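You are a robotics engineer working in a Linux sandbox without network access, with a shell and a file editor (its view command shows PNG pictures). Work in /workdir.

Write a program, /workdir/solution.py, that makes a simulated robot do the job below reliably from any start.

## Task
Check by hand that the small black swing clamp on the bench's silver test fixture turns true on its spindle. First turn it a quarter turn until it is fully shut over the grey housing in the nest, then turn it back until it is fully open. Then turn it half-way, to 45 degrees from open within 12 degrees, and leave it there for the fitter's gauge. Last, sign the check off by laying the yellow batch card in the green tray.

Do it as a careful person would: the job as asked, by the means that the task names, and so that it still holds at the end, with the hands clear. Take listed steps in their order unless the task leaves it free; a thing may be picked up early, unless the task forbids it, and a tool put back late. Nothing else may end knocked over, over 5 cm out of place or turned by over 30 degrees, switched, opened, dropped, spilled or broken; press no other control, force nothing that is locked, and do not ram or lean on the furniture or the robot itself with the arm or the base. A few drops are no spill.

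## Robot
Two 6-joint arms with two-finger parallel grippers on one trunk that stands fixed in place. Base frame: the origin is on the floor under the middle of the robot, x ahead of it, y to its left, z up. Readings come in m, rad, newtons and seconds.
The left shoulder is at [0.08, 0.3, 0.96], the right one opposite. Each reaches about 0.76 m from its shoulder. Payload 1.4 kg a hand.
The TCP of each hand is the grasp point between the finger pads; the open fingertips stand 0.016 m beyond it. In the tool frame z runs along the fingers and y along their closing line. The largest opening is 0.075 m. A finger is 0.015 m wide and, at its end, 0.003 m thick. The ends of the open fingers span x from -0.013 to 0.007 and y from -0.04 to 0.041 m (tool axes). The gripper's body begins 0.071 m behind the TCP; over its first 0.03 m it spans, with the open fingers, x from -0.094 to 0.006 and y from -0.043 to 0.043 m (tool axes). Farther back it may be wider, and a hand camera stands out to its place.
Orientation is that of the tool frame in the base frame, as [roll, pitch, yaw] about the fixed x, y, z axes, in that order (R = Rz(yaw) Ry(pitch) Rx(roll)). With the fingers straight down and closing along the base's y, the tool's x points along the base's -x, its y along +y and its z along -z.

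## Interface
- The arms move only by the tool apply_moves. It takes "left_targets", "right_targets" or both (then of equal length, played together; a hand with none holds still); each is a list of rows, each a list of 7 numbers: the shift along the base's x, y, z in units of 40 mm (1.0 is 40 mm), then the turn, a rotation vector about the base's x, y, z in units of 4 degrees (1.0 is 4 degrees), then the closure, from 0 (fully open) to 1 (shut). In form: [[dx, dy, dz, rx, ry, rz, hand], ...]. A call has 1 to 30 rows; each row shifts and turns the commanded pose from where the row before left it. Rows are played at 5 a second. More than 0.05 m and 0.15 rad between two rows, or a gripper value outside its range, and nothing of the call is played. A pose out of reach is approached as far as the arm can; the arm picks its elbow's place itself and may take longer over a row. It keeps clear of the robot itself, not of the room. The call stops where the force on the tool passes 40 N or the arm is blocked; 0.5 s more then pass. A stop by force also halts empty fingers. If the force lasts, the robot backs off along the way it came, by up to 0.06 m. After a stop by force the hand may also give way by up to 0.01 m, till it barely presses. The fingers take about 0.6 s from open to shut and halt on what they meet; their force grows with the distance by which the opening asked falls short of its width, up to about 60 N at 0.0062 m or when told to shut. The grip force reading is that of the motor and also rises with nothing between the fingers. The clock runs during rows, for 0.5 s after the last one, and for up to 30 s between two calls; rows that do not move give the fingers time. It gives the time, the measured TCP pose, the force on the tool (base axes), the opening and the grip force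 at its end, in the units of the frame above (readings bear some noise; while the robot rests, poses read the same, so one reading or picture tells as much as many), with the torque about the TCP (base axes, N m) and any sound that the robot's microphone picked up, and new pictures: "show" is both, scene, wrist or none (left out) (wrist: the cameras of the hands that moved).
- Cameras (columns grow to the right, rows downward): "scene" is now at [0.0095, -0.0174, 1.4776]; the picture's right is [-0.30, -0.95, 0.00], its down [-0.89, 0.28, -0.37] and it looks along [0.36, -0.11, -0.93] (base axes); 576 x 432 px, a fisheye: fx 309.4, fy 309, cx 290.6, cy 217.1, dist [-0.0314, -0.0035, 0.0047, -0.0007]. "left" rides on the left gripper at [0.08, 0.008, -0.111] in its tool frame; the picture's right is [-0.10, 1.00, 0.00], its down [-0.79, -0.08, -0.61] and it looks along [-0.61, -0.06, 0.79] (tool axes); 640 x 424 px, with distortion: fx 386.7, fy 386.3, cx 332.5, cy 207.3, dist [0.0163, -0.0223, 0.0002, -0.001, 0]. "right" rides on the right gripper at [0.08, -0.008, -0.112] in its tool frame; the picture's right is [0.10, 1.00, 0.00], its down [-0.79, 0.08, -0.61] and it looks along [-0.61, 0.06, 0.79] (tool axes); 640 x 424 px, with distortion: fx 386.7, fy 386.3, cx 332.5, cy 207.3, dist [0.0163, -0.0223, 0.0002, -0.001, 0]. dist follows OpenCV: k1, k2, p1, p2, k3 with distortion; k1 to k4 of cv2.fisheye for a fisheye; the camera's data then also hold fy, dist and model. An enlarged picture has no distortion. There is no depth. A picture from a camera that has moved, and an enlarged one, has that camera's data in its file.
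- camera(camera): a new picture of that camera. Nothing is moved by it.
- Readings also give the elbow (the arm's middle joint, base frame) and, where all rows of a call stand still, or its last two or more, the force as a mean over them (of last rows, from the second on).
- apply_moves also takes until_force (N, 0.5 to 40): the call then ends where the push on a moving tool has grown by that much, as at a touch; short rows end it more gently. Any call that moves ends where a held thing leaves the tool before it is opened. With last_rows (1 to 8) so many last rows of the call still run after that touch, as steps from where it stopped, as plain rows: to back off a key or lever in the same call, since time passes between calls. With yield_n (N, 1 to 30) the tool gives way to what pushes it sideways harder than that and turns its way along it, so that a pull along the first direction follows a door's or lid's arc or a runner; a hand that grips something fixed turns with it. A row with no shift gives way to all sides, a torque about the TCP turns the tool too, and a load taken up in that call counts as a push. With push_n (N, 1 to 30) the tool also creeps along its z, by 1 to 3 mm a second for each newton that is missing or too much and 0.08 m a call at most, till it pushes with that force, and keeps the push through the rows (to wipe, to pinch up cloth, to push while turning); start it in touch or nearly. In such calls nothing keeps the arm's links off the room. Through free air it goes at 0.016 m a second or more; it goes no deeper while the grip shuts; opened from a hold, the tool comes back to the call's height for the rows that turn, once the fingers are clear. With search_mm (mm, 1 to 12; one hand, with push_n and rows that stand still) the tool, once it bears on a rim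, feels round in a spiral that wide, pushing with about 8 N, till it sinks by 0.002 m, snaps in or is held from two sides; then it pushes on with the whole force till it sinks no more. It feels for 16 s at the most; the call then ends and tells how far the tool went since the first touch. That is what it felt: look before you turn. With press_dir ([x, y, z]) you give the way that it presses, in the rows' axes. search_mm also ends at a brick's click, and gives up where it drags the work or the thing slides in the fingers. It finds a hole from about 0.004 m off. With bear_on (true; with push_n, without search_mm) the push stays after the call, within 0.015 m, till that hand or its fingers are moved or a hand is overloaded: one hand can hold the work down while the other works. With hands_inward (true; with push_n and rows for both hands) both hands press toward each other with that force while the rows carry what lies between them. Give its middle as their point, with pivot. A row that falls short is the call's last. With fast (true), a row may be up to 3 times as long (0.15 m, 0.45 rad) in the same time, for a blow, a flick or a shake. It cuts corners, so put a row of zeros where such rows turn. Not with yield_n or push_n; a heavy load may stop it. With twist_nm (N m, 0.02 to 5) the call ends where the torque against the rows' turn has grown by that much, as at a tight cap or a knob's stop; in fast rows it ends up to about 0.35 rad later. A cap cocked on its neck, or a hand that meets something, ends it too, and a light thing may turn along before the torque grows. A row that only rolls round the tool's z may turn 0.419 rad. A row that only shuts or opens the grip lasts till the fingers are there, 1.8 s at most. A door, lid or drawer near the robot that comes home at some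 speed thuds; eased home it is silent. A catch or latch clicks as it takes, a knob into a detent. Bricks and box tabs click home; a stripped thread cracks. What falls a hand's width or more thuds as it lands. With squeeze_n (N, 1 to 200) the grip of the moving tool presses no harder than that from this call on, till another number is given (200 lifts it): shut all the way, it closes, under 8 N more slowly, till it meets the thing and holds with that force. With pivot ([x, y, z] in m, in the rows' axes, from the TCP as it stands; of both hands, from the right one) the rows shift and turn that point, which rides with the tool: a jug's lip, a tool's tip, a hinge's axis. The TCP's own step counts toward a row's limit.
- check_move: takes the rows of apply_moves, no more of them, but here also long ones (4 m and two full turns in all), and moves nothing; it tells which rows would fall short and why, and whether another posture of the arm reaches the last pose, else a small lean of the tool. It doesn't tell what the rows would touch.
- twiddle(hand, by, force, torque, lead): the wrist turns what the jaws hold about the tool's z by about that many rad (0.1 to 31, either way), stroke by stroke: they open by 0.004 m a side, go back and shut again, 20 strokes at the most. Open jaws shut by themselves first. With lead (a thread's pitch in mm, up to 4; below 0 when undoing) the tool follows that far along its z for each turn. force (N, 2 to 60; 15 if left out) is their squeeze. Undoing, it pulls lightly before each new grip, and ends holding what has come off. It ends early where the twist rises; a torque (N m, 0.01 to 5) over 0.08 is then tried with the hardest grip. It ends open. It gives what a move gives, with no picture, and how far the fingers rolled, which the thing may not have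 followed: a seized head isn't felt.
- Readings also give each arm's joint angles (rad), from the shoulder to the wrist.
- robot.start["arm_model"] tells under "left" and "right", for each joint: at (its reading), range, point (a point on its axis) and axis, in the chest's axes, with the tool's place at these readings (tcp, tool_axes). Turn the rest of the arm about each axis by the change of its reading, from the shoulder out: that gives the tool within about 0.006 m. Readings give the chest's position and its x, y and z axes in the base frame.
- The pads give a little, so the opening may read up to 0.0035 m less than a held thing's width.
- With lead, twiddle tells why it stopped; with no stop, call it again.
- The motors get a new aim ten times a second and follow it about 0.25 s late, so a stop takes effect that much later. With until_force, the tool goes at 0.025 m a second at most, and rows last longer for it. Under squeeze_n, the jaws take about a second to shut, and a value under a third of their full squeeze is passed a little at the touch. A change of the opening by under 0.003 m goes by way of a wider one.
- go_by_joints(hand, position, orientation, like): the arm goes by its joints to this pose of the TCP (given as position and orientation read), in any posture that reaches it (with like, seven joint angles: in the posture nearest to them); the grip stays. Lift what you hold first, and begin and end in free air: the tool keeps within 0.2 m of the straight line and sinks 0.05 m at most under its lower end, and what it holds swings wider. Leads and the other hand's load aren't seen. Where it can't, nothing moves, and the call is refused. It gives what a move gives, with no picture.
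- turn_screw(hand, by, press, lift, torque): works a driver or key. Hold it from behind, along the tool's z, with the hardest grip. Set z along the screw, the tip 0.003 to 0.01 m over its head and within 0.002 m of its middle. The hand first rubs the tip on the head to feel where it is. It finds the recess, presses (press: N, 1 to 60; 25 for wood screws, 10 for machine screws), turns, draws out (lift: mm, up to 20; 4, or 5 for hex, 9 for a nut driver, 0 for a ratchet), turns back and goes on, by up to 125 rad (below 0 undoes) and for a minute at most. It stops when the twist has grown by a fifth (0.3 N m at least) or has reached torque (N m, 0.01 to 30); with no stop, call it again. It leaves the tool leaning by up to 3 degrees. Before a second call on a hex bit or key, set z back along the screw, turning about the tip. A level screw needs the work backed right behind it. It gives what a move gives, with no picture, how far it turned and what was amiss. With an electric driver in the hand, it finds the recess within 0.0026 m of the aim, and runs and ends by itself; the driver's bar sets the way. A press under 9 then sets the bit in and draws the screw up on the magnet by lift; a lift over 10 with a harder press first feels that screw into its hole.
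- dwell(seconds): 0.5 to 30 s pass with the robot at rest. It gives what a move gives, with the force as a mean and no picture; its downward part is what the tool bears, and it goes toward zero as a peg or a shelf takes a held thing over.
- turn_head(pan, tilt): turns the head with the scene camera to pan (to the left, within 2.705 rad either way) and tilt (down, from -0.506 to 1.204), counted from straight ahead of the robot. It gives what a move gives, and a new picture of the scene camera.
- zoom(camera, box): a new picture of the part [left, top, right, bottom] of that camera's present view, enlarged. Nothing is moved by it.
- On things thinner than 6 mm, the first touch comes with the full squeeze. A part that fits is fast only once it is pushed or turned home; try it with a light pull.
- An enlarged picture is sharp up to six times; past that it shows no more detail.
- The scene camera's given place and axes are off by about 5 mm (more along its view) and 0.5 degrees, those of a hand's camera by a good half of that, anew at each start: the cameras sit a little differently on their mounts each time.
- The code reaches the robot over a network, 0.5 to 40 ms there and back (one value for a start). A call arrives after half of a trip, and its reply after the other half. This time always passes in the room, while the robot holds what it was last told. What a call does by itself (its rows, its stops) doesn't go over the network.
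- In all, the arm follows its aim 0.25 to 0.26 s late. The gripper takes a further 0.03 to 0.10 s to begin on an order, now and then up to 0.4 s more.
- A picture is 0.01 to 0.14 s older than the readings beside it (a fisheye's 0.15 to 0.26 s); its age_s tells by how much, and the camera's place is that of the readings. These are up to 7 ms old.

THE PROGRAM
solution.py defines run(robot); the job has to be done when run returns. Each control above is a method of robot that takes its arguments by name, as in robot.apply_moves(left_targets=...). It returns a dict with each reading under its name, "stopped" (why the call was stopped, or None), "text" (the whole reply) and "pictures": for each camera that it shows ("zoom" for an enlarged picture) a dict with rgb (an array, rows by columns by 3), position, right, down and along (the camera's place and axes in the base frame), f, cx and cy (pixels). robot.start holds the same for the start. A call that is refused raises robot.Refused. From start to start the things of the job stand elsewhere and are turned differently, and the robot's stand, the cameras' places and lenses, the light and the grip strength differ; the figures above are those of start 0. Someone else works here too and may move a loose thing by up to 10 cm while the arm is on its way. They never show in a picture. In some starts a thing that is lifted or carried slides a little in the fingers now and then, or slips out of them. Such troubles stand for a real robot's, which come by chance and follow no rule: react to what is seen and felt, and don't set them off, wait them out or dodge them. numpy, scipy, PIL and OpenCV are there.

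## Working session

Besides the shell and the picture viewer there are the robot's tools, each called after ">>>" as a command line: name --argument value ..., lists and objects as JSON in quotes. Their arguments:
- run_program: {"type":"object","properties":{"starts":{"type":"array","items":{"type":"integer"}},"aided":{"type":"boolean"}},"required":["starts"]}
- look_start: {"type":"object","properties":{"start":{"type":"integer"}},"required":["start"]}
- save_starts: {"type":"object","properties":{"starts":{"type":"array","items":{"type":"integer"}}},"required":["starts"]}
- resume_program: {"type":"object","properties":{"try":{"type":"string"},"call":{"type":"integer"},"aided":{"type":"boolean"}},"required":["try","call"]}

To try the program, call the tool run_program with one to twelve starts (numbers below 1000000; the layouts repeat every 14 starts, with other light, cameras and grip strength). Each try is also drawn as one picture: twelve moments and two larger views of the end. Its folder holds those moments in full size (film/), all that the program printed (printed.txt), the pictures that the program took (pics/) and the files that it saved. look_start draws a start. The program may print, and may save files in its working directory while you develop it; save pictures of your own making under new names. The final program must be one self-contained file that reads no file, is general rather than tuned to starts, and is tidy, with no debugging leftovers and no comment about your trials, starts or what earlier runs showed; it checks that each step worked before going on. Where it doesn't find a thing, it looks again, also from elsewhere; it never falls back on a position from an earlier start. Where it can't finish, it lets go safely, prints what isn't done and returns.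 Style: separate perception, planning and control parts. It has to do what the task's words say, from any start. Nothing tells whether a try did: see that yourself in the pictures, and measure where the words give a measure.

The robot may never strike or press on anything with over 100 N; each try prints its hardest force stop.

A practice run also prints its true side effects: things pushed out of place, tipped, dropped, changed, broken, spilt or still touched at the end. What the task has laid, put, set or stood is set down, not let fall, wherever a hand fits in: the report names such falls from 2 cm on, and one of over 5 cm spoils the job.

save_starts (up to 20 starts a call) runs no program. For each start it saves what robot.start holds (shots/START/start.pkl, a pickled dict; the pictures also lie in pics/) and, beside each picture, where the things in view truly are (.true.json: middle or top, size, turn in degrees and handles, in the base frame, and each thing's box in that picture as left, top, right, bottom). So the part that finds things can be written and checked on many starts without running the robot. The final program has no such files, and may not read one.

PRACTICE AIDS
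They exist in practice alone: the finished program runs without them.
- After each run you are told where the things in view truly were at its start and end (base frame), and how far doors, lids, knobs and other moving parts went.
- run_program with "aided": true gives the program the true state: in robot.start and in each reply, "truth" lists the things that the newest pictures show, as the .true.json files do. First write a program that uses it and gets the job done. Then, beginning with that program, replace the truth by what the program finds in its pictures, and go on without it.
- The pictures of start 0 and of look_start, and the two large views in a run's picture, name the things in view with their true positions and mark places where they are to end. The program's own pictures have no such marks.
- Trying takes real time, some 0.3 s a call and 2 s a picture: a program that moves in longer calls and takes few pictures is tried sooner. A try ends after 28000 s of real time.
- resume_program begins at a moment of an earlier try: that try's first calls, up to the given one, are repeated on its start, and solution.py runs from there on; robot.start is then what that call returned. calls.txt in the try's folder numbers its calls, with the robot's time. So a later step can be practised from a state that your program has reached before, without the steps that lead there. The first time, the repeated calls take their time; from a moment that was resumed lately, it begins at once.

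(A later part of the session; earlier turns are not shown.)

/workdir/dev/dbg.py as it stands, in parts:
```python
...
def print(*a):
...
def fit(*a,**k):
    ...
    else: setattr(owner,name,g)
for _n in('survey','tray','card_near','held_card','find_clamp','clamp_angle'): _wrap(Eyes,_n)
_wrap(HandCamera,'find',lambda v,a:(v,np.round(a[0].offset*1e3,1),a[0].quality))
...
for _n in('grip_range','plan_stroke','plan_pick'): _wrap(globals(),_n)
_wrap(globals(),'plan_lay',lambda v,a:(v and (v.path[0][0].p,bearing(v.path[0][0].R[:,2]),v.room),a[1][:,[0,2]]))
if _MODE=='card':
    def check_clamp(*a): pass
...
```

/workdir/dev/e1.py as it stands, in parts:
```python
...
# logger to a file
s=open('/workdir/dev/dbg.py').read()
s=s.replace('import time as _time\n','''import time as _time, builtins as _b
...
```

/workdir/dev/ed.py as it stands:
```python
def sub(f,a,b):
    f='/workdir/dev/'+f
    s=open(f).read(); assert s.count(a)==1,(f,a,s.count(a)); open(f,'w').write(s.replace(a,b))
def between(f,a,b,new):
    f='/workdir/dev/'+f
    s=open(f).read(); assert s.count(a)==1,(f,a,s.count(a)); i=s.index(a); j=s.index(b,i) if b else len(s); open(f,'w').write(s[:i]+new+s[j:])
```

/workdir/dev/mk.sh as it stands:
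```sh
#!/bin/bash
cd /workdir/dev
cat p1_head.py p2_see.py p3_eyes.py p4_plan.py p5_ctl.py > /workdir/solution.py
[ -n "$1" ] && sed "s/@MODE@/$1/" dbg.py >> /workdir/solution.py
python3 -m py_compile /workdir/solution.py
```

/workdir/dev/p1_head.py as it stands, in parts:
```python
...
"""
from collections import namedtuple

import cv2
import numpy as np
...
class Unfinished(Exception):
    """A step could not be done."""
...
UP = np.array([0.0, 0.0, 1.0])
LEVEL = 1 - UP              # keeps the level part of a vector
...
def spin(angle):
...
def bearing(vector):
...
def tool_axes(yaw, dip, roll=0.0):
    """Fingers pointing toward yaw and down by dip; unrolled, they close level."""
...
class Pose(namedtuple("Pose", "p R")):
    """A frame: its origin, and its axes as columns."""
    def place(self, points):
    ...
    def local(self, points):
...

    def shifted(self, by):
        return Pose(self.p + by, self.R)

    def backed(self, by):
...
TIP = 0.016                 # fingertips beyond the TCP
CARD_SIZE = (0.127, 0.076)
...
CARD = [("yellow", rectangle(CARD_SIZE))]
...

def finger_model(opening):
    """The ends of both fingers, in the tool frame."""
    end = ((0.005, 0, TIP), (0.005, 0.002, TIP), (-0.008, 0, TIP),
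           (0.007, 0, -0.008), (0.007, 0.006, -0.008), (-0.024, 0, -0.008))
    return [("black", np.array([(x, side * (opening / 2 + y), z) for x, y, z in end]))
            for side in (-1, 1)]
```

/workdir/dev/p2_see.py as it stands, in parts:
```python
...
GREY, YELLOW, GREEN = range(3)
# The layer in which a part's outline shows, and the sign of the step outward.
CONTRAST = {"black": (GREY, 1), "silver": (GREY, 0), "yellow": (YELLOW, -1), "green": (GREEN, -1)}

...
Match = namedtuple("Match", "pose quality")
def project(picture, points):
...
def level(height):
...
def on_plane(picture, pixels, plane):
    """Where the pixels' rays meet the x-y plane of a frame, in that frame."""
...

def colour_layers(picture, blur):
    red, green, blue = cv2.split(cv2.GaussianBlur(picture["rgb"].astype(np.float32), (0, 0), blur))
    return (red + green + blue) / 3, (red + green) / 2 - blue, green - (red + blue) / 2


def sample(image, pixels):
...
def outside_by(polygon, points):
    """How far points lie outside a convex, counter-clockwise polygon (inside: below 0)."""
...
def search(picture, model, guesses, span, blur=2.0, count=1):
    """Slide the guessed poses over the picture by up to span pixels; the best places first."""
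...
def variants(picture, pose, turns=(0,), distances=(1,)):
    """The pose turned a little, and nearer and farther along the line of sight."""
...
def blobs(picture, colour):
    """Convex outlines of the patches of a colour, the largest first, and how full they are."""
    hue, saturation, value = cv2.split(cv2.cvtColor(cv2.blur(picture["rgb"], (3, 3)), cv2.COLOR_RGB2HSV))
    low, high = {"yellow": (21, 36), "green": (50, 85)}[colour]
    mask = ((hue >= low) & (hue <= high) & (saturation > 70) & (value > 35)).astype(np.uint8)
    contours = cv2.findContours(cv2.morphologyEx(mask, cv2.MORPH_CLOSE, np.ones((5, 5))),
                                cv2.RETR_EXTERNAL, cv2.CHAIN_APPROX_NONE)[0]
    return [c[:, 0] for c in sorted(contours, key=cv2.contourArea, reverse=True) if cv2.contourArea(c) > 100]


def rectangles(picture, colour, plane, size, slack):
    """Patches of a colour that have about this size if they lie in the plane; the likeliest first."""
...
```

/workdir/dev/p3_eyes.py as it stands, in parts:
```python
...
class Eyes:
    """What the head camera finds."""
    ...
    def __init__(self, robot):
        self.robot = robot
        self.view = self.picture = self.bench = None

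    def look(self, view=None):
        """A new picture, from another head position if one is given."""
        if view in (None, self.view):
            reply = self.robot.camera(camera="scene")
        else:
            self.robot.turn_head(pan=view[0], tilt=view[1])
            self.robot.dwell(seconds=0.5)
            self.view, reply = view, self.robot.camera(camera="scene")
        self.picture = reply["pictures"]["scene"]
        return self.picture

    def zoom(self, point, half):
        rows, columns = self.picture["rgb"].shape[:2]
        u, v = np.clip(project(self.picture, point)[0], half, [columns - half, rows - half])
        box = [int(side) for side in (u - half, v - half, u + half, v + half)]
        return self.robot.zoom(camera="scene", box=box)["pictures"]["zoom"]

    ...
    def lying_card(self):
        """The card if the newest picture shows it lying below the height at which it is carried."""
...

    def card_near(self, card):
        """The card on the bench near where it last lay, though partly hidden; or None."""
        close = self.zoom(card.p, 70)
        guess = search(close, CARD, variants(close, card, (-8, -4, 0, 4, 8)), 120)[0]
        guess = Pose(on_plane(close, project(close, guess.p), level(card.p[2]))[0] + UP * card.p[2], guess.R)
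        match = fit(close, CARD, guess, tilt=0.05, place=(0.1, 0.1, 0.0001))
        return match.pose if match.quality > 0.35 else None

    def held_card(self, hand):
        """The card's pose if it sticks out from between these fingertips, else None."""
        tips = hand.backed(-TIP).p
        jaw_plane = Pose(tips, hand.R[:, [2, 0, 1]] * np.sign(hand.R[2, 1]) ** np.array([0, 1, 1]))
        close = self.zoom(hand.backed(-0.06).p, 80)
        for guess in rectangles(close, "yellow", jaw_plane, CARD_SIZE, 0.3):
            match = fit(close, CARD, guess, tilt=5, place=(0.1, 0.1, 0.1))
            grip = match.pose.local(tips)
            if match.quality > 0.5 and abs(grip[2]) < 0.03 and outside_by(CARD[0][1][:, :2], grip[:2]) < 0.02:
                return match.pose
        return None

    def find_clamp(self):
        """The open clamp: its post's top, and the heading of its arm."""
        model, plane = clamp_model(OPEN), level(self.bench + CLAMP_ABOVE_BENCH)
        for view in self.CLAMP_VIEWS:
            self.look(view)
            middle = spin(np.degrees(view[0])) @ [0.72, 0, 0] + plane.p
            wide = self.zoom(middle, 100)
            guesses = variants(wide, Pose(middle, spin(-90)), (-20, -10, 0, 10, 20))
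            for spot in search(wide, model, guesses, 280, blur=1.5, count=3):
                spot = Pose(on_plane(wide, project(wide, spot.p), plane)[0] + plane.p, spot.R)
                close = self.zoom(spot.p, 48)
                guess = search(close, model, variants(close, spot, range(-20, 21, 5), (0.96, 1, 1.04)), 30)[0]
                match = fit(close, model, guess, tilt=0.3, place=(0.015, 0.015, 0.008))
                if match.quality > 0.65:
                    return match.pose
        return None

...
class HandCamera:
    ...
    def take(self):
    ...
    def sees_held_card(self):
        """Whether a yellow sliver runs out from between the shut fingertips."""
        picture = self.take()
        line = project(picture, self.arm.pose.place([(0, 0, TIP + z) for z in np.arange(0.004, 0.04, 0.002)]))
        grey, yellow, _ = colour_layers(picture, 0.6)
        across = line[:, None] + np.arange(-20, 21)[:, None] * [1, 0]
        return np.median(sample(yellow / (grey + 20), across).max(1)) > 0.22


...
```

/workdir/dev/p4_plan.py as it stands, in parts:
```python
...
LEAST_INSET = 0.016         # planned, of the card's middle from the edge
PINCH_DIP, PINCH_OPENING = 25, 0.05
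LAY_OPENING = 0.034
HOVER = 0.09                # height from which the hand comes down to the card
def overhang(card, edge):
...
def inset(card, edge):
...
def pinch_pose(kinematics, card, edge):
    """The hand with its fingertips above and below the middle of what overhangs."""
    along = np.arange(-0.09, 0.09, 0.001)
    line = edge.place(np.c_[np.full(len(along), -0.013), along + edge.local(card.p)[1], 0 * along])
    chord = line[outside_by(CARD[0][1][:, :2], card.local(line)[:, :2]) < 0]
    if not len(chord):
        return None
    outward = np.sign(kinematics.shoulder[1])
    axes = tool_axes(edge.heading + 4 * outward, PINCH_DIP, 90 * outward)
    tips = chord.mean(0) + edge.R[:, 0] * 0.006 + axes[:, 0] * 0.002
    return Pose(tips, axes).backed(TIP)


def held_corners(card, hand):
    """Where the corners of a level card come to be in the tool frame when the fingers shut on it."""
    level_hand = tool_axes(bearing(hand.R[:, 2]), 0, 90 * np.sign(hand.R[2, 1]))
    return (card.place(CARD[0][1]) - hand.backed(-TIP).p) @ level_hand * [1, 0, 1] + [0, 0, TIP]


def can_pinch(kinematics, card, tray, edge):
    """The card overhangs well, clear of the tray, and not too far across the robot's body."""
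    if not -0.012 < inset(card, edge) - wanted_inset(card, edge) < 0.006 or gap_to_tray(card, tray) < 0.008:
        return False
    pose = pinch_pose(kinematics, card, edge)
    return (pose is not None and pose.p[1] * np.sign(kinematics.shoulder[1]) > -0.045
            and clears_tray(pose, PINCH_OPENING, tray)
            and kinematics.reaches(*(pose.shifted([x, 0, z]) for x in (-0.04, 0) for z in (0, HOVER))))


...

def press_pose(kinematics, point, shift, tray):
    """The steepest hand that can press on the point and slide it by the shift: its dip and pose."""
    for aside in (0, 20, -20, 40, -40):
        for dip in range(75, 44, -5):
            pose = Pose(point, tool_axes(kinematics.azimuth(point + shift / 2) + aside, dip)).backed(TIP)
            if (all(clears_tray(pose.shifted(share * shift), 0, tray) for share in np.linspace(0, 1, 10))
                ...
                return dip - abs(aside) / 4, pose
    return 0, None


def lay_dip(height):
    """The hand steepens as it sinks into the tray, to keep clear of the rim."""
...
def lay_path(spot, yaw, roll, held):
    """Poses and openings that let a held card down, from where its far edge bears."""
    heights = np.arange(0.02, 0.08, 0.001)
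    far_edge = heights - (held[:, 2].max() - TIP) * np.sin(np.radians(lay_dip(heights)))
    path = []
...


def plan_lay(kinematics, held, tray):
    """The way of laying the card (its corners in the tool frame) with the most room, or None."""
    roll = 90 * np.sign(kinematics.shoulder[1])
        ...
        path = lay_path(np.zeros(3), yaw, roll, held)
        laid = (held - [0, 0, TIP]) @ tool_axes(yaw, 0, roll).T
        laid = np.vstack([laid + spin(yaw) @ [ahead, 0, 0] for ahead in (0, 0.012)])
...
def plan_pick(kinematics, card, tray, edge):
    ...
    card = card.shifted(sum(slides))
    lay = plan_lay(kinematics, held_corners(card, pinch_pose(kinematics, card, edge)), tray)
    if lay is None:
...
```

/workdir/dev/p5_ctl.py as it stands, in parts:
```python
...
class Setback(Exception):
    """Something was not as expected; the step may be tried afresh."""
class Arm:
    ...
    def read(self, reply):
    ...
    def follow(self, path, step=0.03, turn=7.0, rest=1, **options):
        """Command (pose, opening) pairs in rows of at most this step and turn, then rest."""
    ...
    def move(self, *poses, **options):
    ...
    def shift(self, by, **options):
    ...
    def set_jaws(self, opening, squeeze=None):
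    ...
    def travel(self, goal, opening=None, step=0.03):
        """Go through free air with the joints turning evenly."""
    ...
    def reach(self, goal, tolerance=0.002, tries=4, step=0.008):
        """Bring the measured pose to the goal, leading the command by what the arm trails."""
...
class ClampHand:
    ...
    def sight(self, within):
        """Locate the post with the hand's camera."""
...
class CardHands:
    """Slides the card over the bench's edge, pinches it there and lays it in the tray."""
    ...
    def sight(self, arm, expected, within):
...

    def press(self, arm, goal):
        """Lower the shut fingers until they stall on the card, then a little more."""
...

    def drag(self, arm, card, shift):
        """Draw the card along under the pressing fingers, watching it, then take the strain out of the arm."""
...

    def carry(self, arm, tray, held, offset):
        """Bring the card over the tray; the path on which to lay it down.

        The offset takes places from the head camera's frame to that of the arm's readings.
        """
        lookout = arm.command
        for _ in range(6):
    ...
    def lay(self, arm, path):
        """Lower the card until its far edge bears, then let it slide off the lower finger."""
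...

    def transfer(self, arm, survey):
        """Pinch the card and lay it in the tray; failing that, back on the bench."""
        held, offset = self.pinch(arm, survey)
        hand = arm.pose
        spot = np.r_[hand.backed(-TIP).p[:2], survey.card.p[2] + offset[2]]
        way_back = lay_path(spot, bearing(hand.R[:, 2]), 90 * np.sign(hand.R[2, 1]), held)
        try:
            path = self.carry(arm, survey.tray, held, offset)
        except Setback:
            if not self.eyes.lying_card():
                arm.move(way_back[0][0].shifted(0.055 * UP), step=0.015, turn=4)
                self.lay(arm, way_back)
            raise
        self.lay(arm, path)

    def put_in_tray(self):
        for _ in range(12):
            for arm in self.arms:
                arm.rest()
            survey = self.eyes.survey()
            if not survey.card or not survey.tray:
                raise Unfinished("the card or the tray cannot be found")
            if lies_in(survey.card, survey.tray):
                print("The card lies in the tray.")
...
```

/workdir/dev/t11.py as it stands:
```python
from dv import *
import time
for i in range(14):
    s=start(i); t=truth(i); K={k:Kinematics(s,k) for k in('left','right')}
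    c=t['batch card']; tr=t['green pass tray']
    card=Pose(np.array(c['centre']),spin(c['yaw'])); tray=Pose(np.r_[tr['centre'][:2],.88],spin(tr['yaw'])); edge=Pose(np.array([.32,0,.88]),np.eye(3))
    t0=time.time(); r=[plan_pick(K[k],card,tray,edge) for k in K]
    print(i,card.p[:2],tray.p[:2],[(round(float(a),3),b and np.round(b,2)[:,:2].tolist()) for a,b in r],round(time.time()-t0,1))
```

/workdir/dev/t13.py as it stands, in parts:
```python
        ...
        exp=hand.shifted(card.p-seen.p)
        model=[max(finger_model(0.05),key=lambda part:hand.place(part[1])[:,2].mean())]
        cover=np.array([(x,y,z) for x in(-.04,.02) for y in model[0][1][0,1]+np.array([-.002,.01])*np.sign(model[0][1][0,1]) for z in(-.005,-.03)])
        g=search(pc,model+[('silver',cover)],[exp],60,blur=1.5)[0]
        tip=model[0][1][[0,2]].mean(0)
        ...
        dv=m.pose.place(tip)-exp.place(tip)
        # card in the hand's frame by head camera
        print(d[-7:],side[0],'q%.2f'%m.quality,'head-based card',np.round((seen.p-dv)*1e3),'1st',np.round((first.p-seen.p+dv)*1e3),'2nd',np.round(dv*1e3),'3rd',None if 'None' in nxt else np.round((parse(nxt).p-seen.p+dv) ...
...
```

View /workdir/pics/a.png

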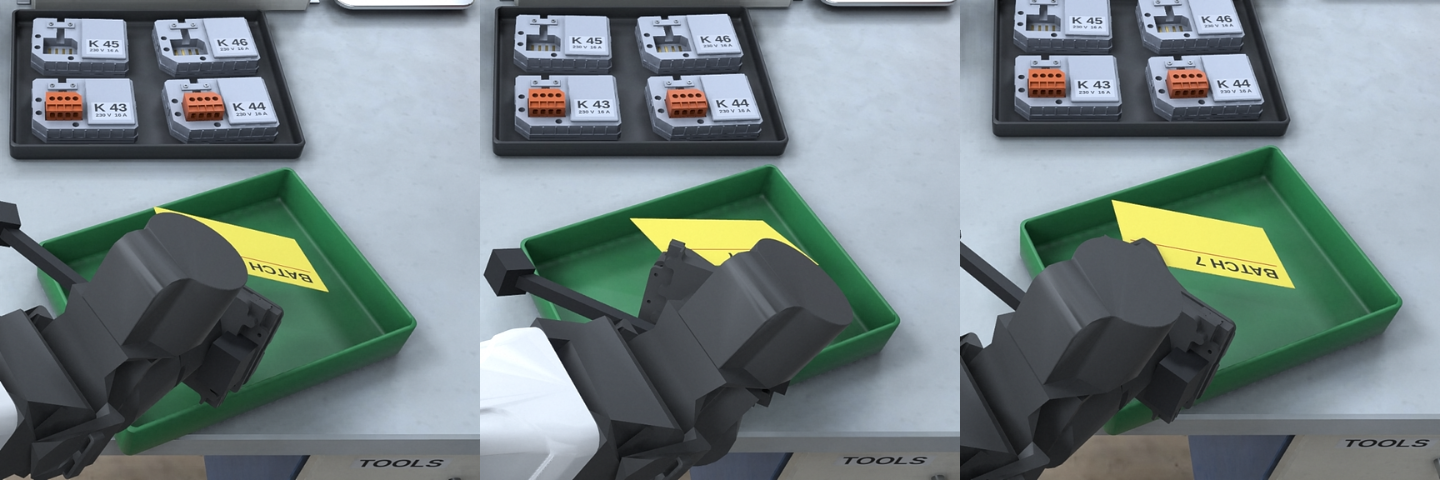

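```bash
cd /workdir/dev && cat > e2.py <<'EOF'
from ed import *
# ---- shapes
f='p1_head.py'
sub(f,'''def finger_model(opening):''','''def finger_model(opening, colour="black"):''')
sub(f,'''    return [("black", np.array([(x, side * (opening / 2 + y), z) for x, y, z in end]))''','''    return [(colour, np.array([(x, side * (opening / 2 + y), z) for x, y, z in end]))''')
# ---- seeing
f='p2_see.py'
sub(f,'''CONTRAST = {"black": (GREY, 1), "silver": (GREY, 0), "yellow": (YELLOW, -1), "green": (GREEN, -1)}''',
'''CONTRAST = {"black": (GREY, 1), "silver": (GREY, 0), "colourless": (YELLOW, 1),
            "yellow": (YELLOW, -1), "green": (GREEN, -1)}''')
sub(f,'''def colour_layers(picture, blur):''','''def slid_onto(plane, picture, pose):
    """The pose, moved along the line of sight onto the x-y plane of a frame."""
    return Pose(plane.place(on_plane(picture, project(picture, pose.p), plane)[0]), pose.R)


def white_balance(picture):
    """Gains that take out the colour cast, most things in the middle of the view being grey."""
    rows, columns = picture["rgb"].shape[:2]
    pixels = picture["rgb"][rows // 8:rows * 5 // 8, columns // 4:columns * 3 // 4].reshape(-1, 3)
    pixels = pixels[(pixels.min(1) > 40) & (pixels.max(1) < 250)].astype(float)
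    return np.median(pixels.mean(1, keepdims=True) / pixels, 0) if len(pixels) else np.ones(3)


def balanced(picture, gains):
    return dict(picture, rgb=np.clip(np.rint(picture["rgb"] * gains), 0, 255).astype(np.uint8))


def colour_layers(picture, blur):''')
sub(f,'''{"yellow": (21, 36), "green": (50, 85)}''','''{"yellow": (21, 38), "green": (50, 85)}''')
sub(f,'''(saturation > 70)''','''(saturation > 60)''')
f='p3_eyes.py'
sub(f,'''        self.view = self.picture = self.bench = None
''','''        self.view = self.picture = self.gains = self.bench = None
''')
sub(f,'''        self.picture = reply["pictures"]["scene"]
        return self.picture
''','''        self.gains = white_balance(reply["pictures"]["scene"])
        self.picture = balanced(reply["pictures"]["scene"], self.gains)
''')
sub(f,'''        return self.robot.zoom(camera="scene", box=box)["pictures"]["zoom"]''','''        return balanced(self.robot.zoom(camera="scene", box=box)["pictures"]["zoom"], self.gains)''')
between(f,"    def card_near(self, card):","    def find_clamp(",'''    def card_near(self, card):
        """The card on the bench near where it last lay, though partly hidden; or None."""
        close = self.zoom(card.p, 70)
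        guess = search(close, CARD, variants(close, card, (-8, -4, 0, 4, 8)), 120)[0]
        match = fit(close, CARD, slid_onto(card, close, guess), tilt=0.05, place=(0.1, 0.1, 0.0001))
        return match.pose if match.quality > 0.35 else None

    def hand_near(self, hand, opening):
        """The hand's pose, set right on the level by its upper fingertip; or None."""
        finger = max(finger_model(opening, "colourless"), key=lambda part: hand.place(part[1])[:, 2].mean())
        close = self.zoom(hand.place(finger[1][0]), 60)
        guess = slid_onto(level(hand.p[2]), close, search(close, [finger], [hand], 50, blur=1.5)[0])
        match = fit(close, [finger], guess, tilt=0.1, heading=0.1, place=(0.002, 0.002, 0.0001), reaches=(3, 2))
        return match.pose if match.quality > 0.3 else None

    def held_card(self, hand, held):
        """The card if it sticks out from between these fingertips, else None.

        held is its last known pose in the tool frame.
        """
        expected = Pose(hand.place(held.p), hand.R @ held.R)
        close = self.zoom(expected.p, 80)
        guesses = search(close, CARD, variants(close, expected, range(-20, 21, 5)), 60)
        guesses += rectangles(close, "yellow", expected, CARD_SIZE, 0.3)[:1]
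        matches = [fit(close, CARD, slid_onto(expected, close, guess), tilt=4, place=(0.1, 0.1, 0.002))
                   for guess in guesses]
        card, quality = max(matches, key=lambda match: match.quality)
        tips = card.local(hand.backed(-TIP).p)
        return card if quality > 0.5 and outside_by(CARD[0][1][:, :2], tips[:2]) < 0.012 else None

''')
sub(f,'''                spot = Pose(on_plane(wide, project(wide, spot.p), plane)[0] + plane.p, spot.R)
''','''                spot = slid_onto(plane, wide, spot)
''')
sub(f,'''        return np.median(sample(yellow / (grey + 20), across).max(1)) > 0.22''','''        profiles = sample(yellow / (grey + 20), across)
        return np.median(profiles.max(1) - np.maximum(profiles[:, 0], profiles[:, -1])) > 0.12''')
# ---- planning
f='p4_plan.py'
sub(f,'''PINCH_DIP, PINCH_OPENING''','''FINGER_INSET = 0.016        # least, of pressing fingers, which would else tip the card off
CREEP = 0.25                # share of a slide by which they creep ahead on the card
PINCH_DIP, PINCH_OPENING''')
sub(f,'''    tips = chord.mean(0) + edge.R[:, 0] * 0.006 + axes[:, 0] * 0.002
''','''    off_edge = np.clip(overhang(card, edge) - 0.014, 0.006, 0.011)
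    tips = chord.mean(0) + edge.R[:, 0] * (0.013 - off_edge) + axes[:, 0] * 0.002
''')
between(f,"def held_corners(","def can_pinch(",'''def in_jaws(card):
    """A card's pose in the tool frame, laid into the plane between the shut fingers."""
    length = card.R[:, 0] * [1, 0, 1] / np.hypot(card.R[0, 0], card.R[2, 0])
    normal = np.array([0, np.sign(card.R[1, 2]), 0])
    return Pose(card.p * [1, 0, 1], np.c_[length, np.cross(normal, length), normal])


def pinched(card, hand):
    """The pose in the tool frame that a level card takes when the fingers shut on it."""
    axes = tool_axes(bearing(hand.R[:, 2]), 0, 90 * np.sign(hand.R[2, 1]))
    return in_jaws(Pose(hand.backed(-TIP).p, axes).backed(TIP).relative(card))


''')
sub(f,'''def press_pose(''','''def press_point(card, edge, shift):
    """Where to press so that the fingers stay on the card and over the bench."""
    wanted = edge.R[:, 0] * max(FINGER_INSET + 0.012 - inset(card.shifted(shift), edge), 0) - CREEP * shift
    points = card.p + np.linspace(0, 1, 30)[:, None] * wanted
    return points[outside_by(CARD[0][1][:, :2], card.local(points)[:, :2]) < -0.015][-1]


def press_pose(''')
sub(f,'''    far_edge = heights - (held[:, 2].max() - TIP) * np.sin(np.radians(lay_dip(heights)))''','''    far_edge = heights - (held.place(CARD[0][1])[:, 2].max() - TIP) * np.sin(np.radians(lay_dip(heights)))''')
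sub(f,'''(its corners in the tool frame)''','''(given in the tool frame)''')
sub(f,'''        laid = (held - [0, 0, TIP]) @''','''        laid = (held.place(CARD[0][1]) - [0, 0, TIP]) @''')
sub(f,'''held_corners(card, pinch_pose''','''pinched(card, pinch_pose''')
sub('p1_head.py','''    def shifted(self, by):''','''    def relative(self, other):
        return Pose(self.local(other.p), self.R.T @ other.R)

    def shifted(self, by):''')
# ---- control
f='p5_ctl.py'
between(f,"    def drag(self, arm, card, shift):","    def carry(",'''    def drag(self, arm, card, edge, point, shift):
        """Draw the card along under the fingers that press on the point, watching it."""
        start, goal, length = arm.pose.p, card.p + shift, np.linalg.norm(shift)
        short, slip = min(0.04, length / 2), 0.015
        for _ in range(16):
            seen = self.eyes.card_near(card)
            if seen and np.linalg.norm(seen.p - card.p) > slip:
                break
            if seen:
                card, short, slip = seen, 0, 0.015
            left, before = (goal - card.p) * LEVEL, arm.pose.p
            way = left / (np.linalg.norm(left) + 1e-9)
            spare = edge.local(point + before - start)[0] - FINGER_INSET
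            step = min(left @ shift / length - short, spare / max(-way @ edge.R[:, 0], 0.1), 0.04)
            if (step < 0.002 or np.linalg.norm(before - start) > 1.5 * length + 0.015
                    or np.linalg.norm(arm.command.p - before) > 0.07):
                break
            arm.shift(way * step, step=0.006)
            card = card.shifted((arm.pose.p - before) * LEVEL)
            slip += 0.4 * np.linalg.norm(arm.pose.p - before)

    def slide(self, survey, shift):
        card, tray, edge = survey
        point = press_point(card, edge, shift)
        plans = [(*press_pose(arm.kinematics, point, shift, tray), arm) for arm in self.arms]
        _, pose, arm = max(plans, key=lambda plan: plan[0])
        if pose is None:
            raise Unfinished("the card is out of reach")
        arm.travel(pose.shifted(HOVER * UP), PINCH_OPENING)
        arm.camera.take()
        arm.follow([(pose.shifted(0.05 * UP), 0)], step=0.015, rest=4, squeeze_n=self.SQUEEZE)
        seen = self.sight(arm, card, 0.05)
        try:
            arm.reach(pose.shifted(seen.p - card.p + 0.018 * UP), tries=1)
            seen = self.sight(arm, seen, 0.02)
            self.check_unmoved(card)
            self.press(arm, pose.shifted(seen.p - card.p))
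            self.drag(arm, card, edge, point, shift)
            # Take the strain out of the arm, or it would spring ahead as it lifts.
            arm.shift((arm.pose.p - arm.command.p) * LEVEL, step=0.006)
        finally:
            arm.shift(0.05 * UP, step=0.01)

    def pinch(self, arm, card, edge):
        """Shut the fingers on the overhang.

        Gives the card's pose in the tool frame, and the offset that takes places
        from the head camera's frame to that of the arm's readings.
        """
        pose, outward = pinch_pose(arm.kinematics, card, edge), -edge.R[:, 0]
        clear = outward * (overhang(card, edge) - 0.005)
        arm.travel(pose.shifted(clear + HOVER * UP), PINCH_OPENING)
        arm.move(pose.shifted(clear + 0.06 * UP), step=0.015)
        seen = self.sight(arm, card, 0.045)
        offset = seen.p - card.p
        try:
            for short in (clear, 0.01 * outward):
                arm.reach(pose.shifted(offset + short), tolerance=0.004, tries=2)
                self.check_unmoved(card)
                hand = self.eyes.hand_near(arm.pose.shifted(-offset), arm.width)
                if hand:
                    offset = arm.pose.p - hand.p
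            arm.reach(pose.shifted(offset), tolerance=0.003, tries=3)
        except Setback:
            arm.move(Pose(np.r_[(pose.p + offset + clear)[:2], arm.command.p[2]], pose.R), step=0.008)
            raise
        held = pinched(Pose(card.p + offset, spin(seen.heading)), arm.pose)
        arm.set_jaws(0, self.SQUEEZE)
        return held, offset

    def check_load(self, arm, held, offset):
        """The card's pose in the tool frame, updated if the head camera sees it in the fingers."""
        self.eyes.look()
        hand = arm.pose.shifted(-offset)
        card = self.eyes.held_card(hand, held)
        if card:
            return in_jaws(hand.relative(card))
        if self.eyes.lying_card() or not arm.camera.sees_held_card():
            raise Setback("the card is not in the fingers")
        return held

''')
sub(f,'''        """Bring the card over the tray; the path on which to lay it down.

        The offset takes places from the head camera's frame to that of the arm's readings.
        """
''','''        """Bring the card over the tray; the path on which to lay it down."""
''')
sub(f,'''    def press(self, arm, goal):''','''    def check_unmoved(self, card):
        seen = self.eyes.card_near(card)
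        if seen and np.linalg.norm(seen.p - card.p) > 0.005:
            raise Setback("the card has been moved")

    def press(self, arm, goal):''')
between(f,"    def transfer(self, arm, survey):","    def put_in_tray(",'''    def transfer(self, arm, survey):
        """Pinch the card and lay it in the tray; failing that, back on the bench."""
        card, tray, edge = survey
        held, offset = self.pinch(arm, card, edge)
        lifted = arm.command.shifted(0.065 * UP + 0.02 * edge.R[:, 0])
        lookout = lifted.shifted(0.02 * UP + 0.05 * edge.R[:, 0])
        spot = np.r_[lookout.backed(-TIP).p[:2], card.p[2] + offset[2]]
        way_back = lay_path(spot, bearing(lookout.R[:, 2]), 90 * np.sign(lookout.R[2, 1]), held)
        try:
            # The robot takes it for a loss when the fingers shut further in the lift; the cameras tell.
            with suppress(Setback):
                arm.move(lifted, step=0.008)
            arm.move(lookout, step=0.008)
            path = self.carry(arm, tray, held, offset)
        except Setback:
            self.eyes.look()
            if not self.eyes.lying_card():
                arm.move(way_back[0][0].shifted(0.055 * UP), step=0.015, turn=4)
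                self.lay(arm, way_back)
            raise
        self.lay(arm, path)

''')
sub('p1_head.py','from collections import namedtuple\n','from collections import namedtuple\nfrom contextlib import suppress\n')
s=open('/workdir/dev/dbg.py').read()
s=s.replace("'card_near','held_card'","'card_near','hand_near','held_card'").replace(",a[1][:,[0,2]]))",",a[1].p[[0,2]],bearing(a[1].R[[2,0],0])))")
s=s.replace("if _MODE=='card':","""_cl=CardHands.check_load
def _check(s,arm,*a):
    arm.camera.sees_held_card(); return _cl(s,arm,*a)
CardHands.check_load=_check
_hn=Eyes.hand_near
def _hand(s,hand,o):
    v=_hn(s,hand,o); print('V','miss',v and np.round((v.p-hand.p)*1e3)); return v
Eyes.hand_near=_hand
if _MODE=='card':""")
open('/workdir/dev/dbg.py','w').write(s)
EOF
python3 e2.py && ./mk.sh card && python3 - <<'EOF'
s=open('/workdir/dev/t13.py').read()
i=s.index("        model=[max("); j=s.index("        # card in")
s=s[:i]+"""        e=Eyes(None); e.zoom=lambda *a:pc; _f=fit; qq=[]
        def ff(*a,**k): m=_f(*a,**k); qq.append(m.quality); return m
        import dv; dv.fit=ff
        h=e.hand_near(exp,0.05); dv.fit=_f; m=Match(h or exp,qq[0]); dv_=m.pose.p-exp.p
        model=[max(finger_model(0.05),key=lambda part:hand.place(part[1])[:,2].mean())]
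"""+s[j:].replace("dv)","dv_)").replace("dv*","dv_*").replace("model+[('silver',cover)]","model")
open('/workdir/dev/t13.py','w').write(s)
EOF
python3 t13.py; python3 t11.py | cut -c1-110
```

```text
start20 l q0.36 head-based card [332. 126. 874.] 1st [-2. -5.  1.] 2nd [-0. -7.  0.] 3rd [ 1. -4.  2.] hdg -0.1
start22 l q0.44 head-based card [370.  86. 874.] 1st [-4.  4.  2.] 2nd [-2.  1.  0.] 3rd [-2. -0.  0.] hdg 0.1
start22 l q0.43 head-based card [365.  85. 874.] 1st [-3.  3.  1.] 2nd [-2.  0. -0.] 3rd [-2.  0. -1.] hdg 0.1
start23 l q0.42 head-based card [349. 176. 879.] 1st [ 2. -8.  2.] 2nd [-0. -4.  0.] 3rd [ 2. -3.  3.] hdg 0.4
start24 r q0.38 head-based card [360.  -1. 876.] 1st [-4. -3.  1.] 2nd [-2. -2.  0.] 3rd [ 0. -2.  0.] hdg -1.0
start26 l q0.42 head-based card [365.  93. 867.] 1st [ 2. -3.  1.] 2nd [ 12. -13.   0.] 3rd None hdg 0.2
start26 l q0.42 head-based card [365.  93. 867.] 1st [ 5. -4.  0.] 2nd [ 12. -14.   0.] 3rd None hdg 0.5
start27 l q0.44 head-based card [349. 168. 883.] 1st [ 0. -2.  0.] 2nd [ 0. -1.  0.] 3rd [ 0. -0.  1.] hdg -0.5
start28 r q0.38 head-based card [344. -10. 866.] 1st [-5.  1.  4.] 2nd [4. 2. 0.] 3rd [11.  6.  0.] hdg -1.7
start30 r q0.38 head-based card [348. -14. 866.] 1st [-7. -2.  2.] 2nd [-4. -3.  0.] 3rd [-1. -3.  4.] hdg 0.1
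start31 r q0.46 head-based card [339. -89. 877.] 1st [-1.  2.  2.] 2nd [-1. -2. -0.] 3rd [ 3.  1. -0.] hdg -1.5
start13 l q0.43 head-based card [352. 181. 883.] 1st [ 1. -0.  1.] 2nd [ 0. -1.  0.] 3rd [2. 1. 1.] hdg -0.2
_start5 l q0.46 head-based card [373. 103. 878.] 1st [-2.  3.  2.] 2nd [-2.  1.  0.] 3rd [-2. -0. -2.] hdg 0.1
_start8 l q0.43 head-based card [370.  85. 875.] 1st [-2.  2.  2.] 2nd [-1. -0.  0.] 3rd [-1. -1. -1.] hdg 0.2
_start9 l q0.40 head-based card [346. 175. 880.] 1st [ 1. -8.  2.] 2nd [ 0. -5.  0.] 3rd [ 2. -4.  3.] hdg 0.6
0 [ 0.443 -0.013] [ 0.458 -0.253] [(inf, None), (0.045, [[-0.1, 0.0]])] 2.1
1 [0.435 0.176] [ 0.407 -0.141] [(0.075, [[-0.08, 0.0]]), (inf, None)] 1.0
2 [ 0.534 -0.011] [ 0.447 -0.331] [(inf, None), (0.15, [[-0.19, 0.0]])] 2.1
3 [ 0.418 -0.078] [ 0.478 -0.313] [(inf, None), (0.023, [[-0.08, 0.0]])] 2.1
4 [0.533 0.107] [ 0.461 -0.198] [(0.18, [[-0.18, 0.0]]), (0.232, [[-0.18, -0.1]])] 2.0
5 [0.452 0.101] [ 0.473 -0.199] [(0.105, [[-0.1, 0.0]]), (0.129, [[-0.1, -0.06]])] 2.1
6 [0.442 0.133] [ 0.426 -0.14 ] [(0.078, [[-0.11, 0.0]]), (inf, None)] 1.0
7 [0.531 0.128] [ 0.435 -0.174] [(0.124, [[-0.18, 0.0]]), (0.278, [[-0.18, -0.1]])] 2.0
8 [0.435 0.082] [ 0.437 -0.167] [(0.036, [[-0.08, 0.0]]), (inf, None)] 1.0
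9 [0.52  0.125] [ 0.418 -0.158] [(0.117, [[-0.16, 0.0]]), (inf, None)] 1.0
10 [0.478 0.003] [ 0.436 -0.34 ] [(inf, None), (0.136, [[-0.13, 0.0]])] 2.3
11 [0.479 0.008] [ 0.451 -0.319] [(inf, None), (0.074, [[-0.13, 0.0]])] 2.2
12 [0.4   0.052] [ 0.394 -0.25 ] [(0.055, [[-0.05, 0.0]]), (0.009, [[-0.05, 0.0]])] 2.0
13 [0.444 0.173] [ 0.402 -0.09 ] [(0.046, [[-0.09, 0.0]]), (inf, None)] 1.0
```

```bash
cd /workdir/dev && cat > e3.py <<'EOF'
from ed import *
sub('p3_eyes.py','return match.pose if match.quality > 0.3 else None','return match.pose if match.quality > 0.25 else None')
f='p5_ctl.py'
between(f,"    def check_unmoved(","    def press(",'''    def check_unmoved(self, card, by_hand):
        """Ask the head camera, or, if the arm hides the card from it, the less exact one on the hand."""
        by_head = self.eyes.card_near(card)
        if np.linalg.norm(((by_head or by_hand).p - card.p) * LEVEL) > (0.005 if by_head else 0.025):
            raise Setback("the card has been moved")

''')
s=open('/workdir/dev/'+f).read().replace("self.check_unmoved(card)","self.check_unmoved(card, seen)"); open('/workdir/dev/'+f,'w').write(s)
EOF
python3 e3.py && ./mk.sh card
```

```text
(no output)
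```

>>> run_program --starts '[21,22,25,26,28,29,20]' --aided true

```text
start 21: the program ran to its end; ended at 346 s after 231 calls; force stops 0; side effects: pass tray was pushed out of place; picture: runs/026_start21/film.png
truly, at the start (base frame, m): test fixture clamp middle [0.738, 0.287, 1.064], turned to 0.0 degrees (shut 90.0, open 0.0); batch card middle [0.531, 0.128, 0.88], turned 179.0 degrees; green pass tray middle [0.435, -0.174, 0.902], turned -77.0 degrees; top drawer middle [0.552, -0.405, 0.676], slid to 0.0 (shut 0.0, open 0.42); terminal block middle [0.645, 0.334, 0.893], turned -114.0 degrees; terminal block middle [0.65, 0.424, 0.893], turned -87.0 degrees; terminal block middle [0.67, 0.058, 0.905], turned -90.0 degrees; switch housing middle [0.682, 0.036, 0.896], turned -90.0 degrees
truly, at the end (base frame, m): test fixture clamp middle [0.738, 0.287, 1.064], turned to 0.0 degrees (shut 90.0, open 0.0); batch card middle [0.483, -0.128, 0.884], turned 116.0 degrees; green pass tray middle [0.451, -0.114, 0.902], turned -73.0 degrees; terminal block middle [0.65, 0.424, 0.893], turned -87.0 degrees; switch housing middle [0.648, 0.6, 0.892], turned -87.0 degrees
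truly, parts that move: test fixture clamp turns from 90 (shut) to 0 (open) degrees: 0 at the start, 0 to 0 on the way, 0 at the end; top drawer slides from 0 (shut) to 420 (open) mm: 0 at the start, 0 to 0 on the way, 0 at the end; test fixture tilting table turns from 0 (shut) to 65 (open) degrees: 0 at the start, 0 to 0 on the way, 0 at the end; main switch turns from 0 (shut) to 90 (open) degrees: 90 at the start, 90 to 90 on the way, 90 at the end; test fixture clamp pad slides from 0 (shut) to 3 (open) mm: -0 at the start, -0 to -0 on the way, -0 at the end
Trying again: the hand does not get over the tray
Trying again: the hand does not get over the tray
The card lies in the tray.
Done.

start 22: the program ran to its end; ended at 105 s after 69 calls; force stops 0; side effects: none; picture: runs/026_start22/film.png
truly, at the start (base frame, m): test fixture clamp middle [0.738, 0.187, 1.064], turned to 0.0 degrees (shut 90.0, open 0.0); batch card middle [0.435, 0.082, 0.88], turned 138.0 degrees; green pass tray middle [0.437, -0.167, 0.902], turned 111.0 degrees; terminal block middle [0.645, 0.233, 0.893], turned -114.0 degrees; top drawer middle [0.552, -0.505, 0.676], slid to 0.0 (shut 0.0, open 0.42); terminal block middle [0.65, 0.323, 0.893], turned -87.0 degrees; terminal block middle [0.669, -0.188, 0.905], turned -87.0 degrees; switch housing middle [0.682, -0.209, 0.896], turned -87.0 degrees; switch housing middle [0.648, 0.5, 0.892], turned -87.0 degrees
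truly, at the end (base frame, m): test fixture clamp middle [0.738, 0.187, 1.064], turned to 0.0 degrees (shut 90.0, open 0.0); batch card middle [0.438, -0.186, 0.884], turned 82.0 degrees; green pass tray middle [0.437, -0.167, 0.902], turned 111.0 degrees
truly, parts that move: test fixture clamp turns from 90 (shut) to 0 (open) degrees: 0 at the start, 0 to 0 on the way, 0 at the end; top drawer slides from 0 (shut) to 420 (open) mm: 0 at the start, 0 to 0 on the way, 0 at the end; test fixture tilting table turns from 0 (shut) to 65 (open) degrees: 0 at the start, 0 to 0 on the way, 0 at the end; test fixture clamp pad slides from 0 (shut) to 3 (open) mm: -0 at the start, -0 to -0 on the way, -0 at the end
The card lies in the tray.
Done.

start 25: the program ran to its end; ended at 153 s after 125 calls; force stops 0; side effects: card tipped; pass tray was pushed out of place; card is still touched; picture: runs/026_start25/film.png
truly, at the start (base frame, m): test fixture clamp middle [0.738, 0.187, 1.064], turned to 0.0 degrees (shut 90.0, open 0.0); batch card middle [0.479, 0.008, 0.88], turned 134.0 degrees; green pass tray middle [0.451, -0.319, 0.902], turned 110.0 degrees; terminal block middle [0.65, 0.308, 0.893], turned -87.0 degrees; terminal block middle [0.645, 0.218, 0.893], turned -114.0 degrees; switch housing middle [0.648, 0.5, 0.892], turned -87.0 degrees
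truly, at the end (base frame, m): test fixture clamp middle [0.738, 0.187, 1.064], turned to 0.0 degrees (shut 90.0, open 0.0); batch card middle [0.234, -0.513, 0.984], turned -44.0 degrees; green pass tray middle [0.356, -0.461, 0.902], turned 53.0 degrees; switch housing middle [0.648, 0.5, 0.892], turned -87.0 degrees
truly, parts that move: test fixture clamp turns from 90 (shut) to 0 (open) degrees: 0 at the start, 0 to 0 on the way, 0 at the end; test fixture tilting table turns from 0 (shut) to 65 (open) degrees: 0 at the start, 0 to 0 on the way, 0 at the end; test button slides from 0 (shut) to 4 (open) mm: -0 at the start, -0 to -0 on the way, -0 at the end; top drawer slides from 0 (shut) to 420 (open) mm: 0 at the start, 0 to 0 on the way, 0 at the end; test fixture clamp pad slides from 0 (shut) to 3 (open) mm: -0 at the start, -0 to -0 on the way, -0 at the end; test fixture clamp spindle slides from 0 (shut) to 8 (open) mm: 0 at the start, 0 to 0 on the way, 0 at the end
Trying again: the hand does not get over the tray
Stopped, as the card or the tray cannot be found. Not done: shut the clamp, open the clamp, set the clamp half-way, lay the card in the tray.

start 26: the program ran to its end; ended at 100 s after 64 calls; force stops 0; side effects: none; picture: runs/026_start26/film.png
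truly, at the start (base frame, m): test fixture clamp middle [0.738, 0.137, 1.064], turned to 0.0 degrees (shut 90.0, open 0.0); batch card middle [0.4, 0.052, 0.88], turned 59.0 degrees; green pass tray middle [0.394, -0.25, 0.902], turned -89.0 degrees; terminal block middle [0.583, 0.3, 0.893], turned -87.0 degrees; terminal block middle [0.578, 0.21, 0.893], turned -114.0 degrees; switch housing middle [0.648, 0.45, 0.892], turned -87.0 degrees
truly, at the end (base frame, m): test fixture clamp middle [0.738, 0.137, 1.064], turned to 0.0 degrees (shut 90.0, open 0.0); batch card middle [0.404, -0.276, 0.884], turned 94.0 degrees; green pass tray middle [0.394, -0.25, 0.902], turned -89.0 degrees; terminal block middle [0.583, 0.3, 0.893], turned -87.0 degrees
truly, parts that move: test fixture clamp turns from 90 (shut) to 0 (open) degrees: 0 at the start, 0 to 0 on the way, 0 at the end; test fixture tilting table turns from 0 (shut) to 65 (open) degrees: 0 at the start, 0 to 0 on the way, 0 at the end; top drawer slides from 0 (shut) to 420 (open) mm: 0 at the start, 0 to 0 on the way, 0 at the end; test fixture clamp pad slides from 0 (shut) to 3 (open) mm: -0 at the start, -0 to -0 on the way, -0 at the end; test fixture clamp spindle slides from 0 (shut) to 8 (open) mm: 0 at the start, 0 to 0 on the way, 0 at the end
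The card lies in the tray.
Done.

start 28: the program ran to its end; ended at 103 s after 65 calls; force stops 0; side effects: none; picture: runs/026_start28/film.png
truly, at the start (base frame, m): test fixture clamp middle [0.738, 0.187, 1.064], turned to 0.0 degrees (shut 90.0, open 0.0); batch card middle [0.443, -0.013, 0.88], turned 118.0 degrees; green pass tray middle [0.458, -0.253, 0.902], turned -100.0 degrees; terminal block middle [0.645, 0.29, 0.893], turned -114.0 degrees; terminal block middle [0.65, 0.38, 0.893], turned -87.0 degrees; switch housing middle [0.648, 0.5, 0.892], turned -87.0 degrees
truly, at the end (base frame, m): test fixture clamp middle [0.738, 0.187, 1.064], turned to 0.0 degrees (shut 90.0, open 0.0); batch card middle [0.478, -0.265, 0.884], turned 66.0 degrees; green pass tray middle [0.457, -0.25, 0.902], turned -100.0 degrees; switch housing middle [0.648, 0.5, 0.892], turned -87.0 degrees
truly, parts that move: test fixture clamp turns from 90 (shut) to 0 (open) degrees: 0 at the start, 0 to 0 on the way, 0 at the end; test fixture tilting table turns from 0 (shut) to 65 (open) degrees: 0 at the start, 0 to 0 on the way, 0 at the end; top drawer slides from 0 (shut) to 420 (open) mm: 0 at the start, 0 to 0 on the way, 0 at the end; test fixture clamp pad slides from 0 (shut) to 3 (open) mm: -0 at the start, -0 to -0 on the way, -0 at the end; test fixture clamp spindle slides from 0 (shut) to 8 (open) mm: 0 at the start, 0 to 0 on the way, 0 at the end
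The card lies in the tray.
Done.

start 29: the program ran to its end; ended at 111 s after 78 calls; force stops 0; side effects: none; picture: runs/026_start29/film.png
truly, at the start (base frame, m): test fixture clamp middle [0.738, 0.237, 1.064], turned to 0.0 degrees (shut 90.0, open 0.0); batch card middle [0.435, 0.176, 0.88], turned -143.0 degrees; green pass tray middle [0.407, -0.141, 0.902], turned 93.0 degrees; terminal block middle [0.57, 0.4, 0.893], turned -87.0 degrees; top drawer middle [0.552, -0.455, 0.676], slid to 0.0 (shut 0.0, open 0.42); terminal block middle [0.59, 0.034, 0.905], turned -90.0 degrees; switch housing middle [0.602, 0.012, 0.896], turned -90.0 degrees; switch housing middle [0.602, -0.132, 0.896], turned -87.0 degrees; terminal block middle [0.589, -0.111, 0.905], turned -87.0 degrees
truly, at the end (base frame, m): test fixture clamp middle [0.738, 0.237, 1.064], turned to 0.0 degrees (shut 90.0, open 0.0); batch card middle [0.412, -0.168, 0.884], turned 140.0 degrees; green pass tray middle [0.407, -0.141, 0.902], turned 93.0 degrees; terminal block middle [0.57, 0.4, 0.893], turned -87.0 degrees; terminal block middle [0.565, 0.31, 0.893], turned -114.0 degrees
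truly, parts that move: test fixture clamp turns from 90 (shut) to 0 (open) degrees: 0 at the start, 0 to 0 on the way, 0 at the end; top drawer slides from 0 (shut) to 420 (open) mm: 0 at the start, 0 to 0 on the way, 0 at the end; test fixture tilting table turns from 0 (shut) to 65 (open) degrees: 0 at the start, 0 to 0 on the way, 0 at the end; test fixture clamp spindle slides from 0 (shut) to 8 (open) mm: 0 at the start, 0 to 0 on the way, 0 at the end
The card lies in the tray.
Done.

start 20: the program ran to its end; ended at 120 s after 91 calls; force stops 0; side effects: none; picture: runs/026_start20/film.png
truly, at the start (base frame, m): test fixture clamp middle [0.738, 0.287, 1.064], turned to 0.0 degrees (shut 90.0, open 0.0); batch card middle [0.442, 0.133, 0.88], turned -103.0 degrees; green pass tray middle [0.426, -0.14, 0.902], turned -66.0 degrees; terminal block middle [0.614, 0.36, 0.893], turned -114.0 degrees; top drawer middle [0.552, -0.405, 0.676], slid to 0.0 (shut 0.0, open 0.42); terminal block middle [0.639, 0.084, 0.905], turned -90.0 degrees; terminal block middle [0.619, 0.45, 0.893], turned -87.0 degrees; switch housing middle [0.651, 0.062, 0.896], turned -90.0 degrees
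truly, at the end (base frame, m): test fixture clamp middle [0.738, 0.287, 1.064], turned to 0.0 degrees (shut 90.0, open 0.0); batch card middle [0.465, -0.183, 0.884], turned -142.0 degrees; green pass tray middle [0.425, -0.139, 0.902], turned -66.0 degrees; terminal block middle [0.619, 0.45, 0.893], turned -87.0 degrees; terminal block middle [0.614, 0.36, 0.893], turned -114.0 degrees
truly, parts that move: test fixture clamp turns from 90 (shut) to 0 (open) degrees: 0 at the start, 0 to 0 on the way, 0 at the end; top drawer slides from 0 (shut) to 420 (open) mm: 0 at the start, 0 to 0 on the way, 0 at the end; test fixture tilting table turns from 0 (shut) to 65 (open) degrees: 0 at the start, 0 to 0 on the way, 0 at the end
The card lies in the tray.
Done.
```

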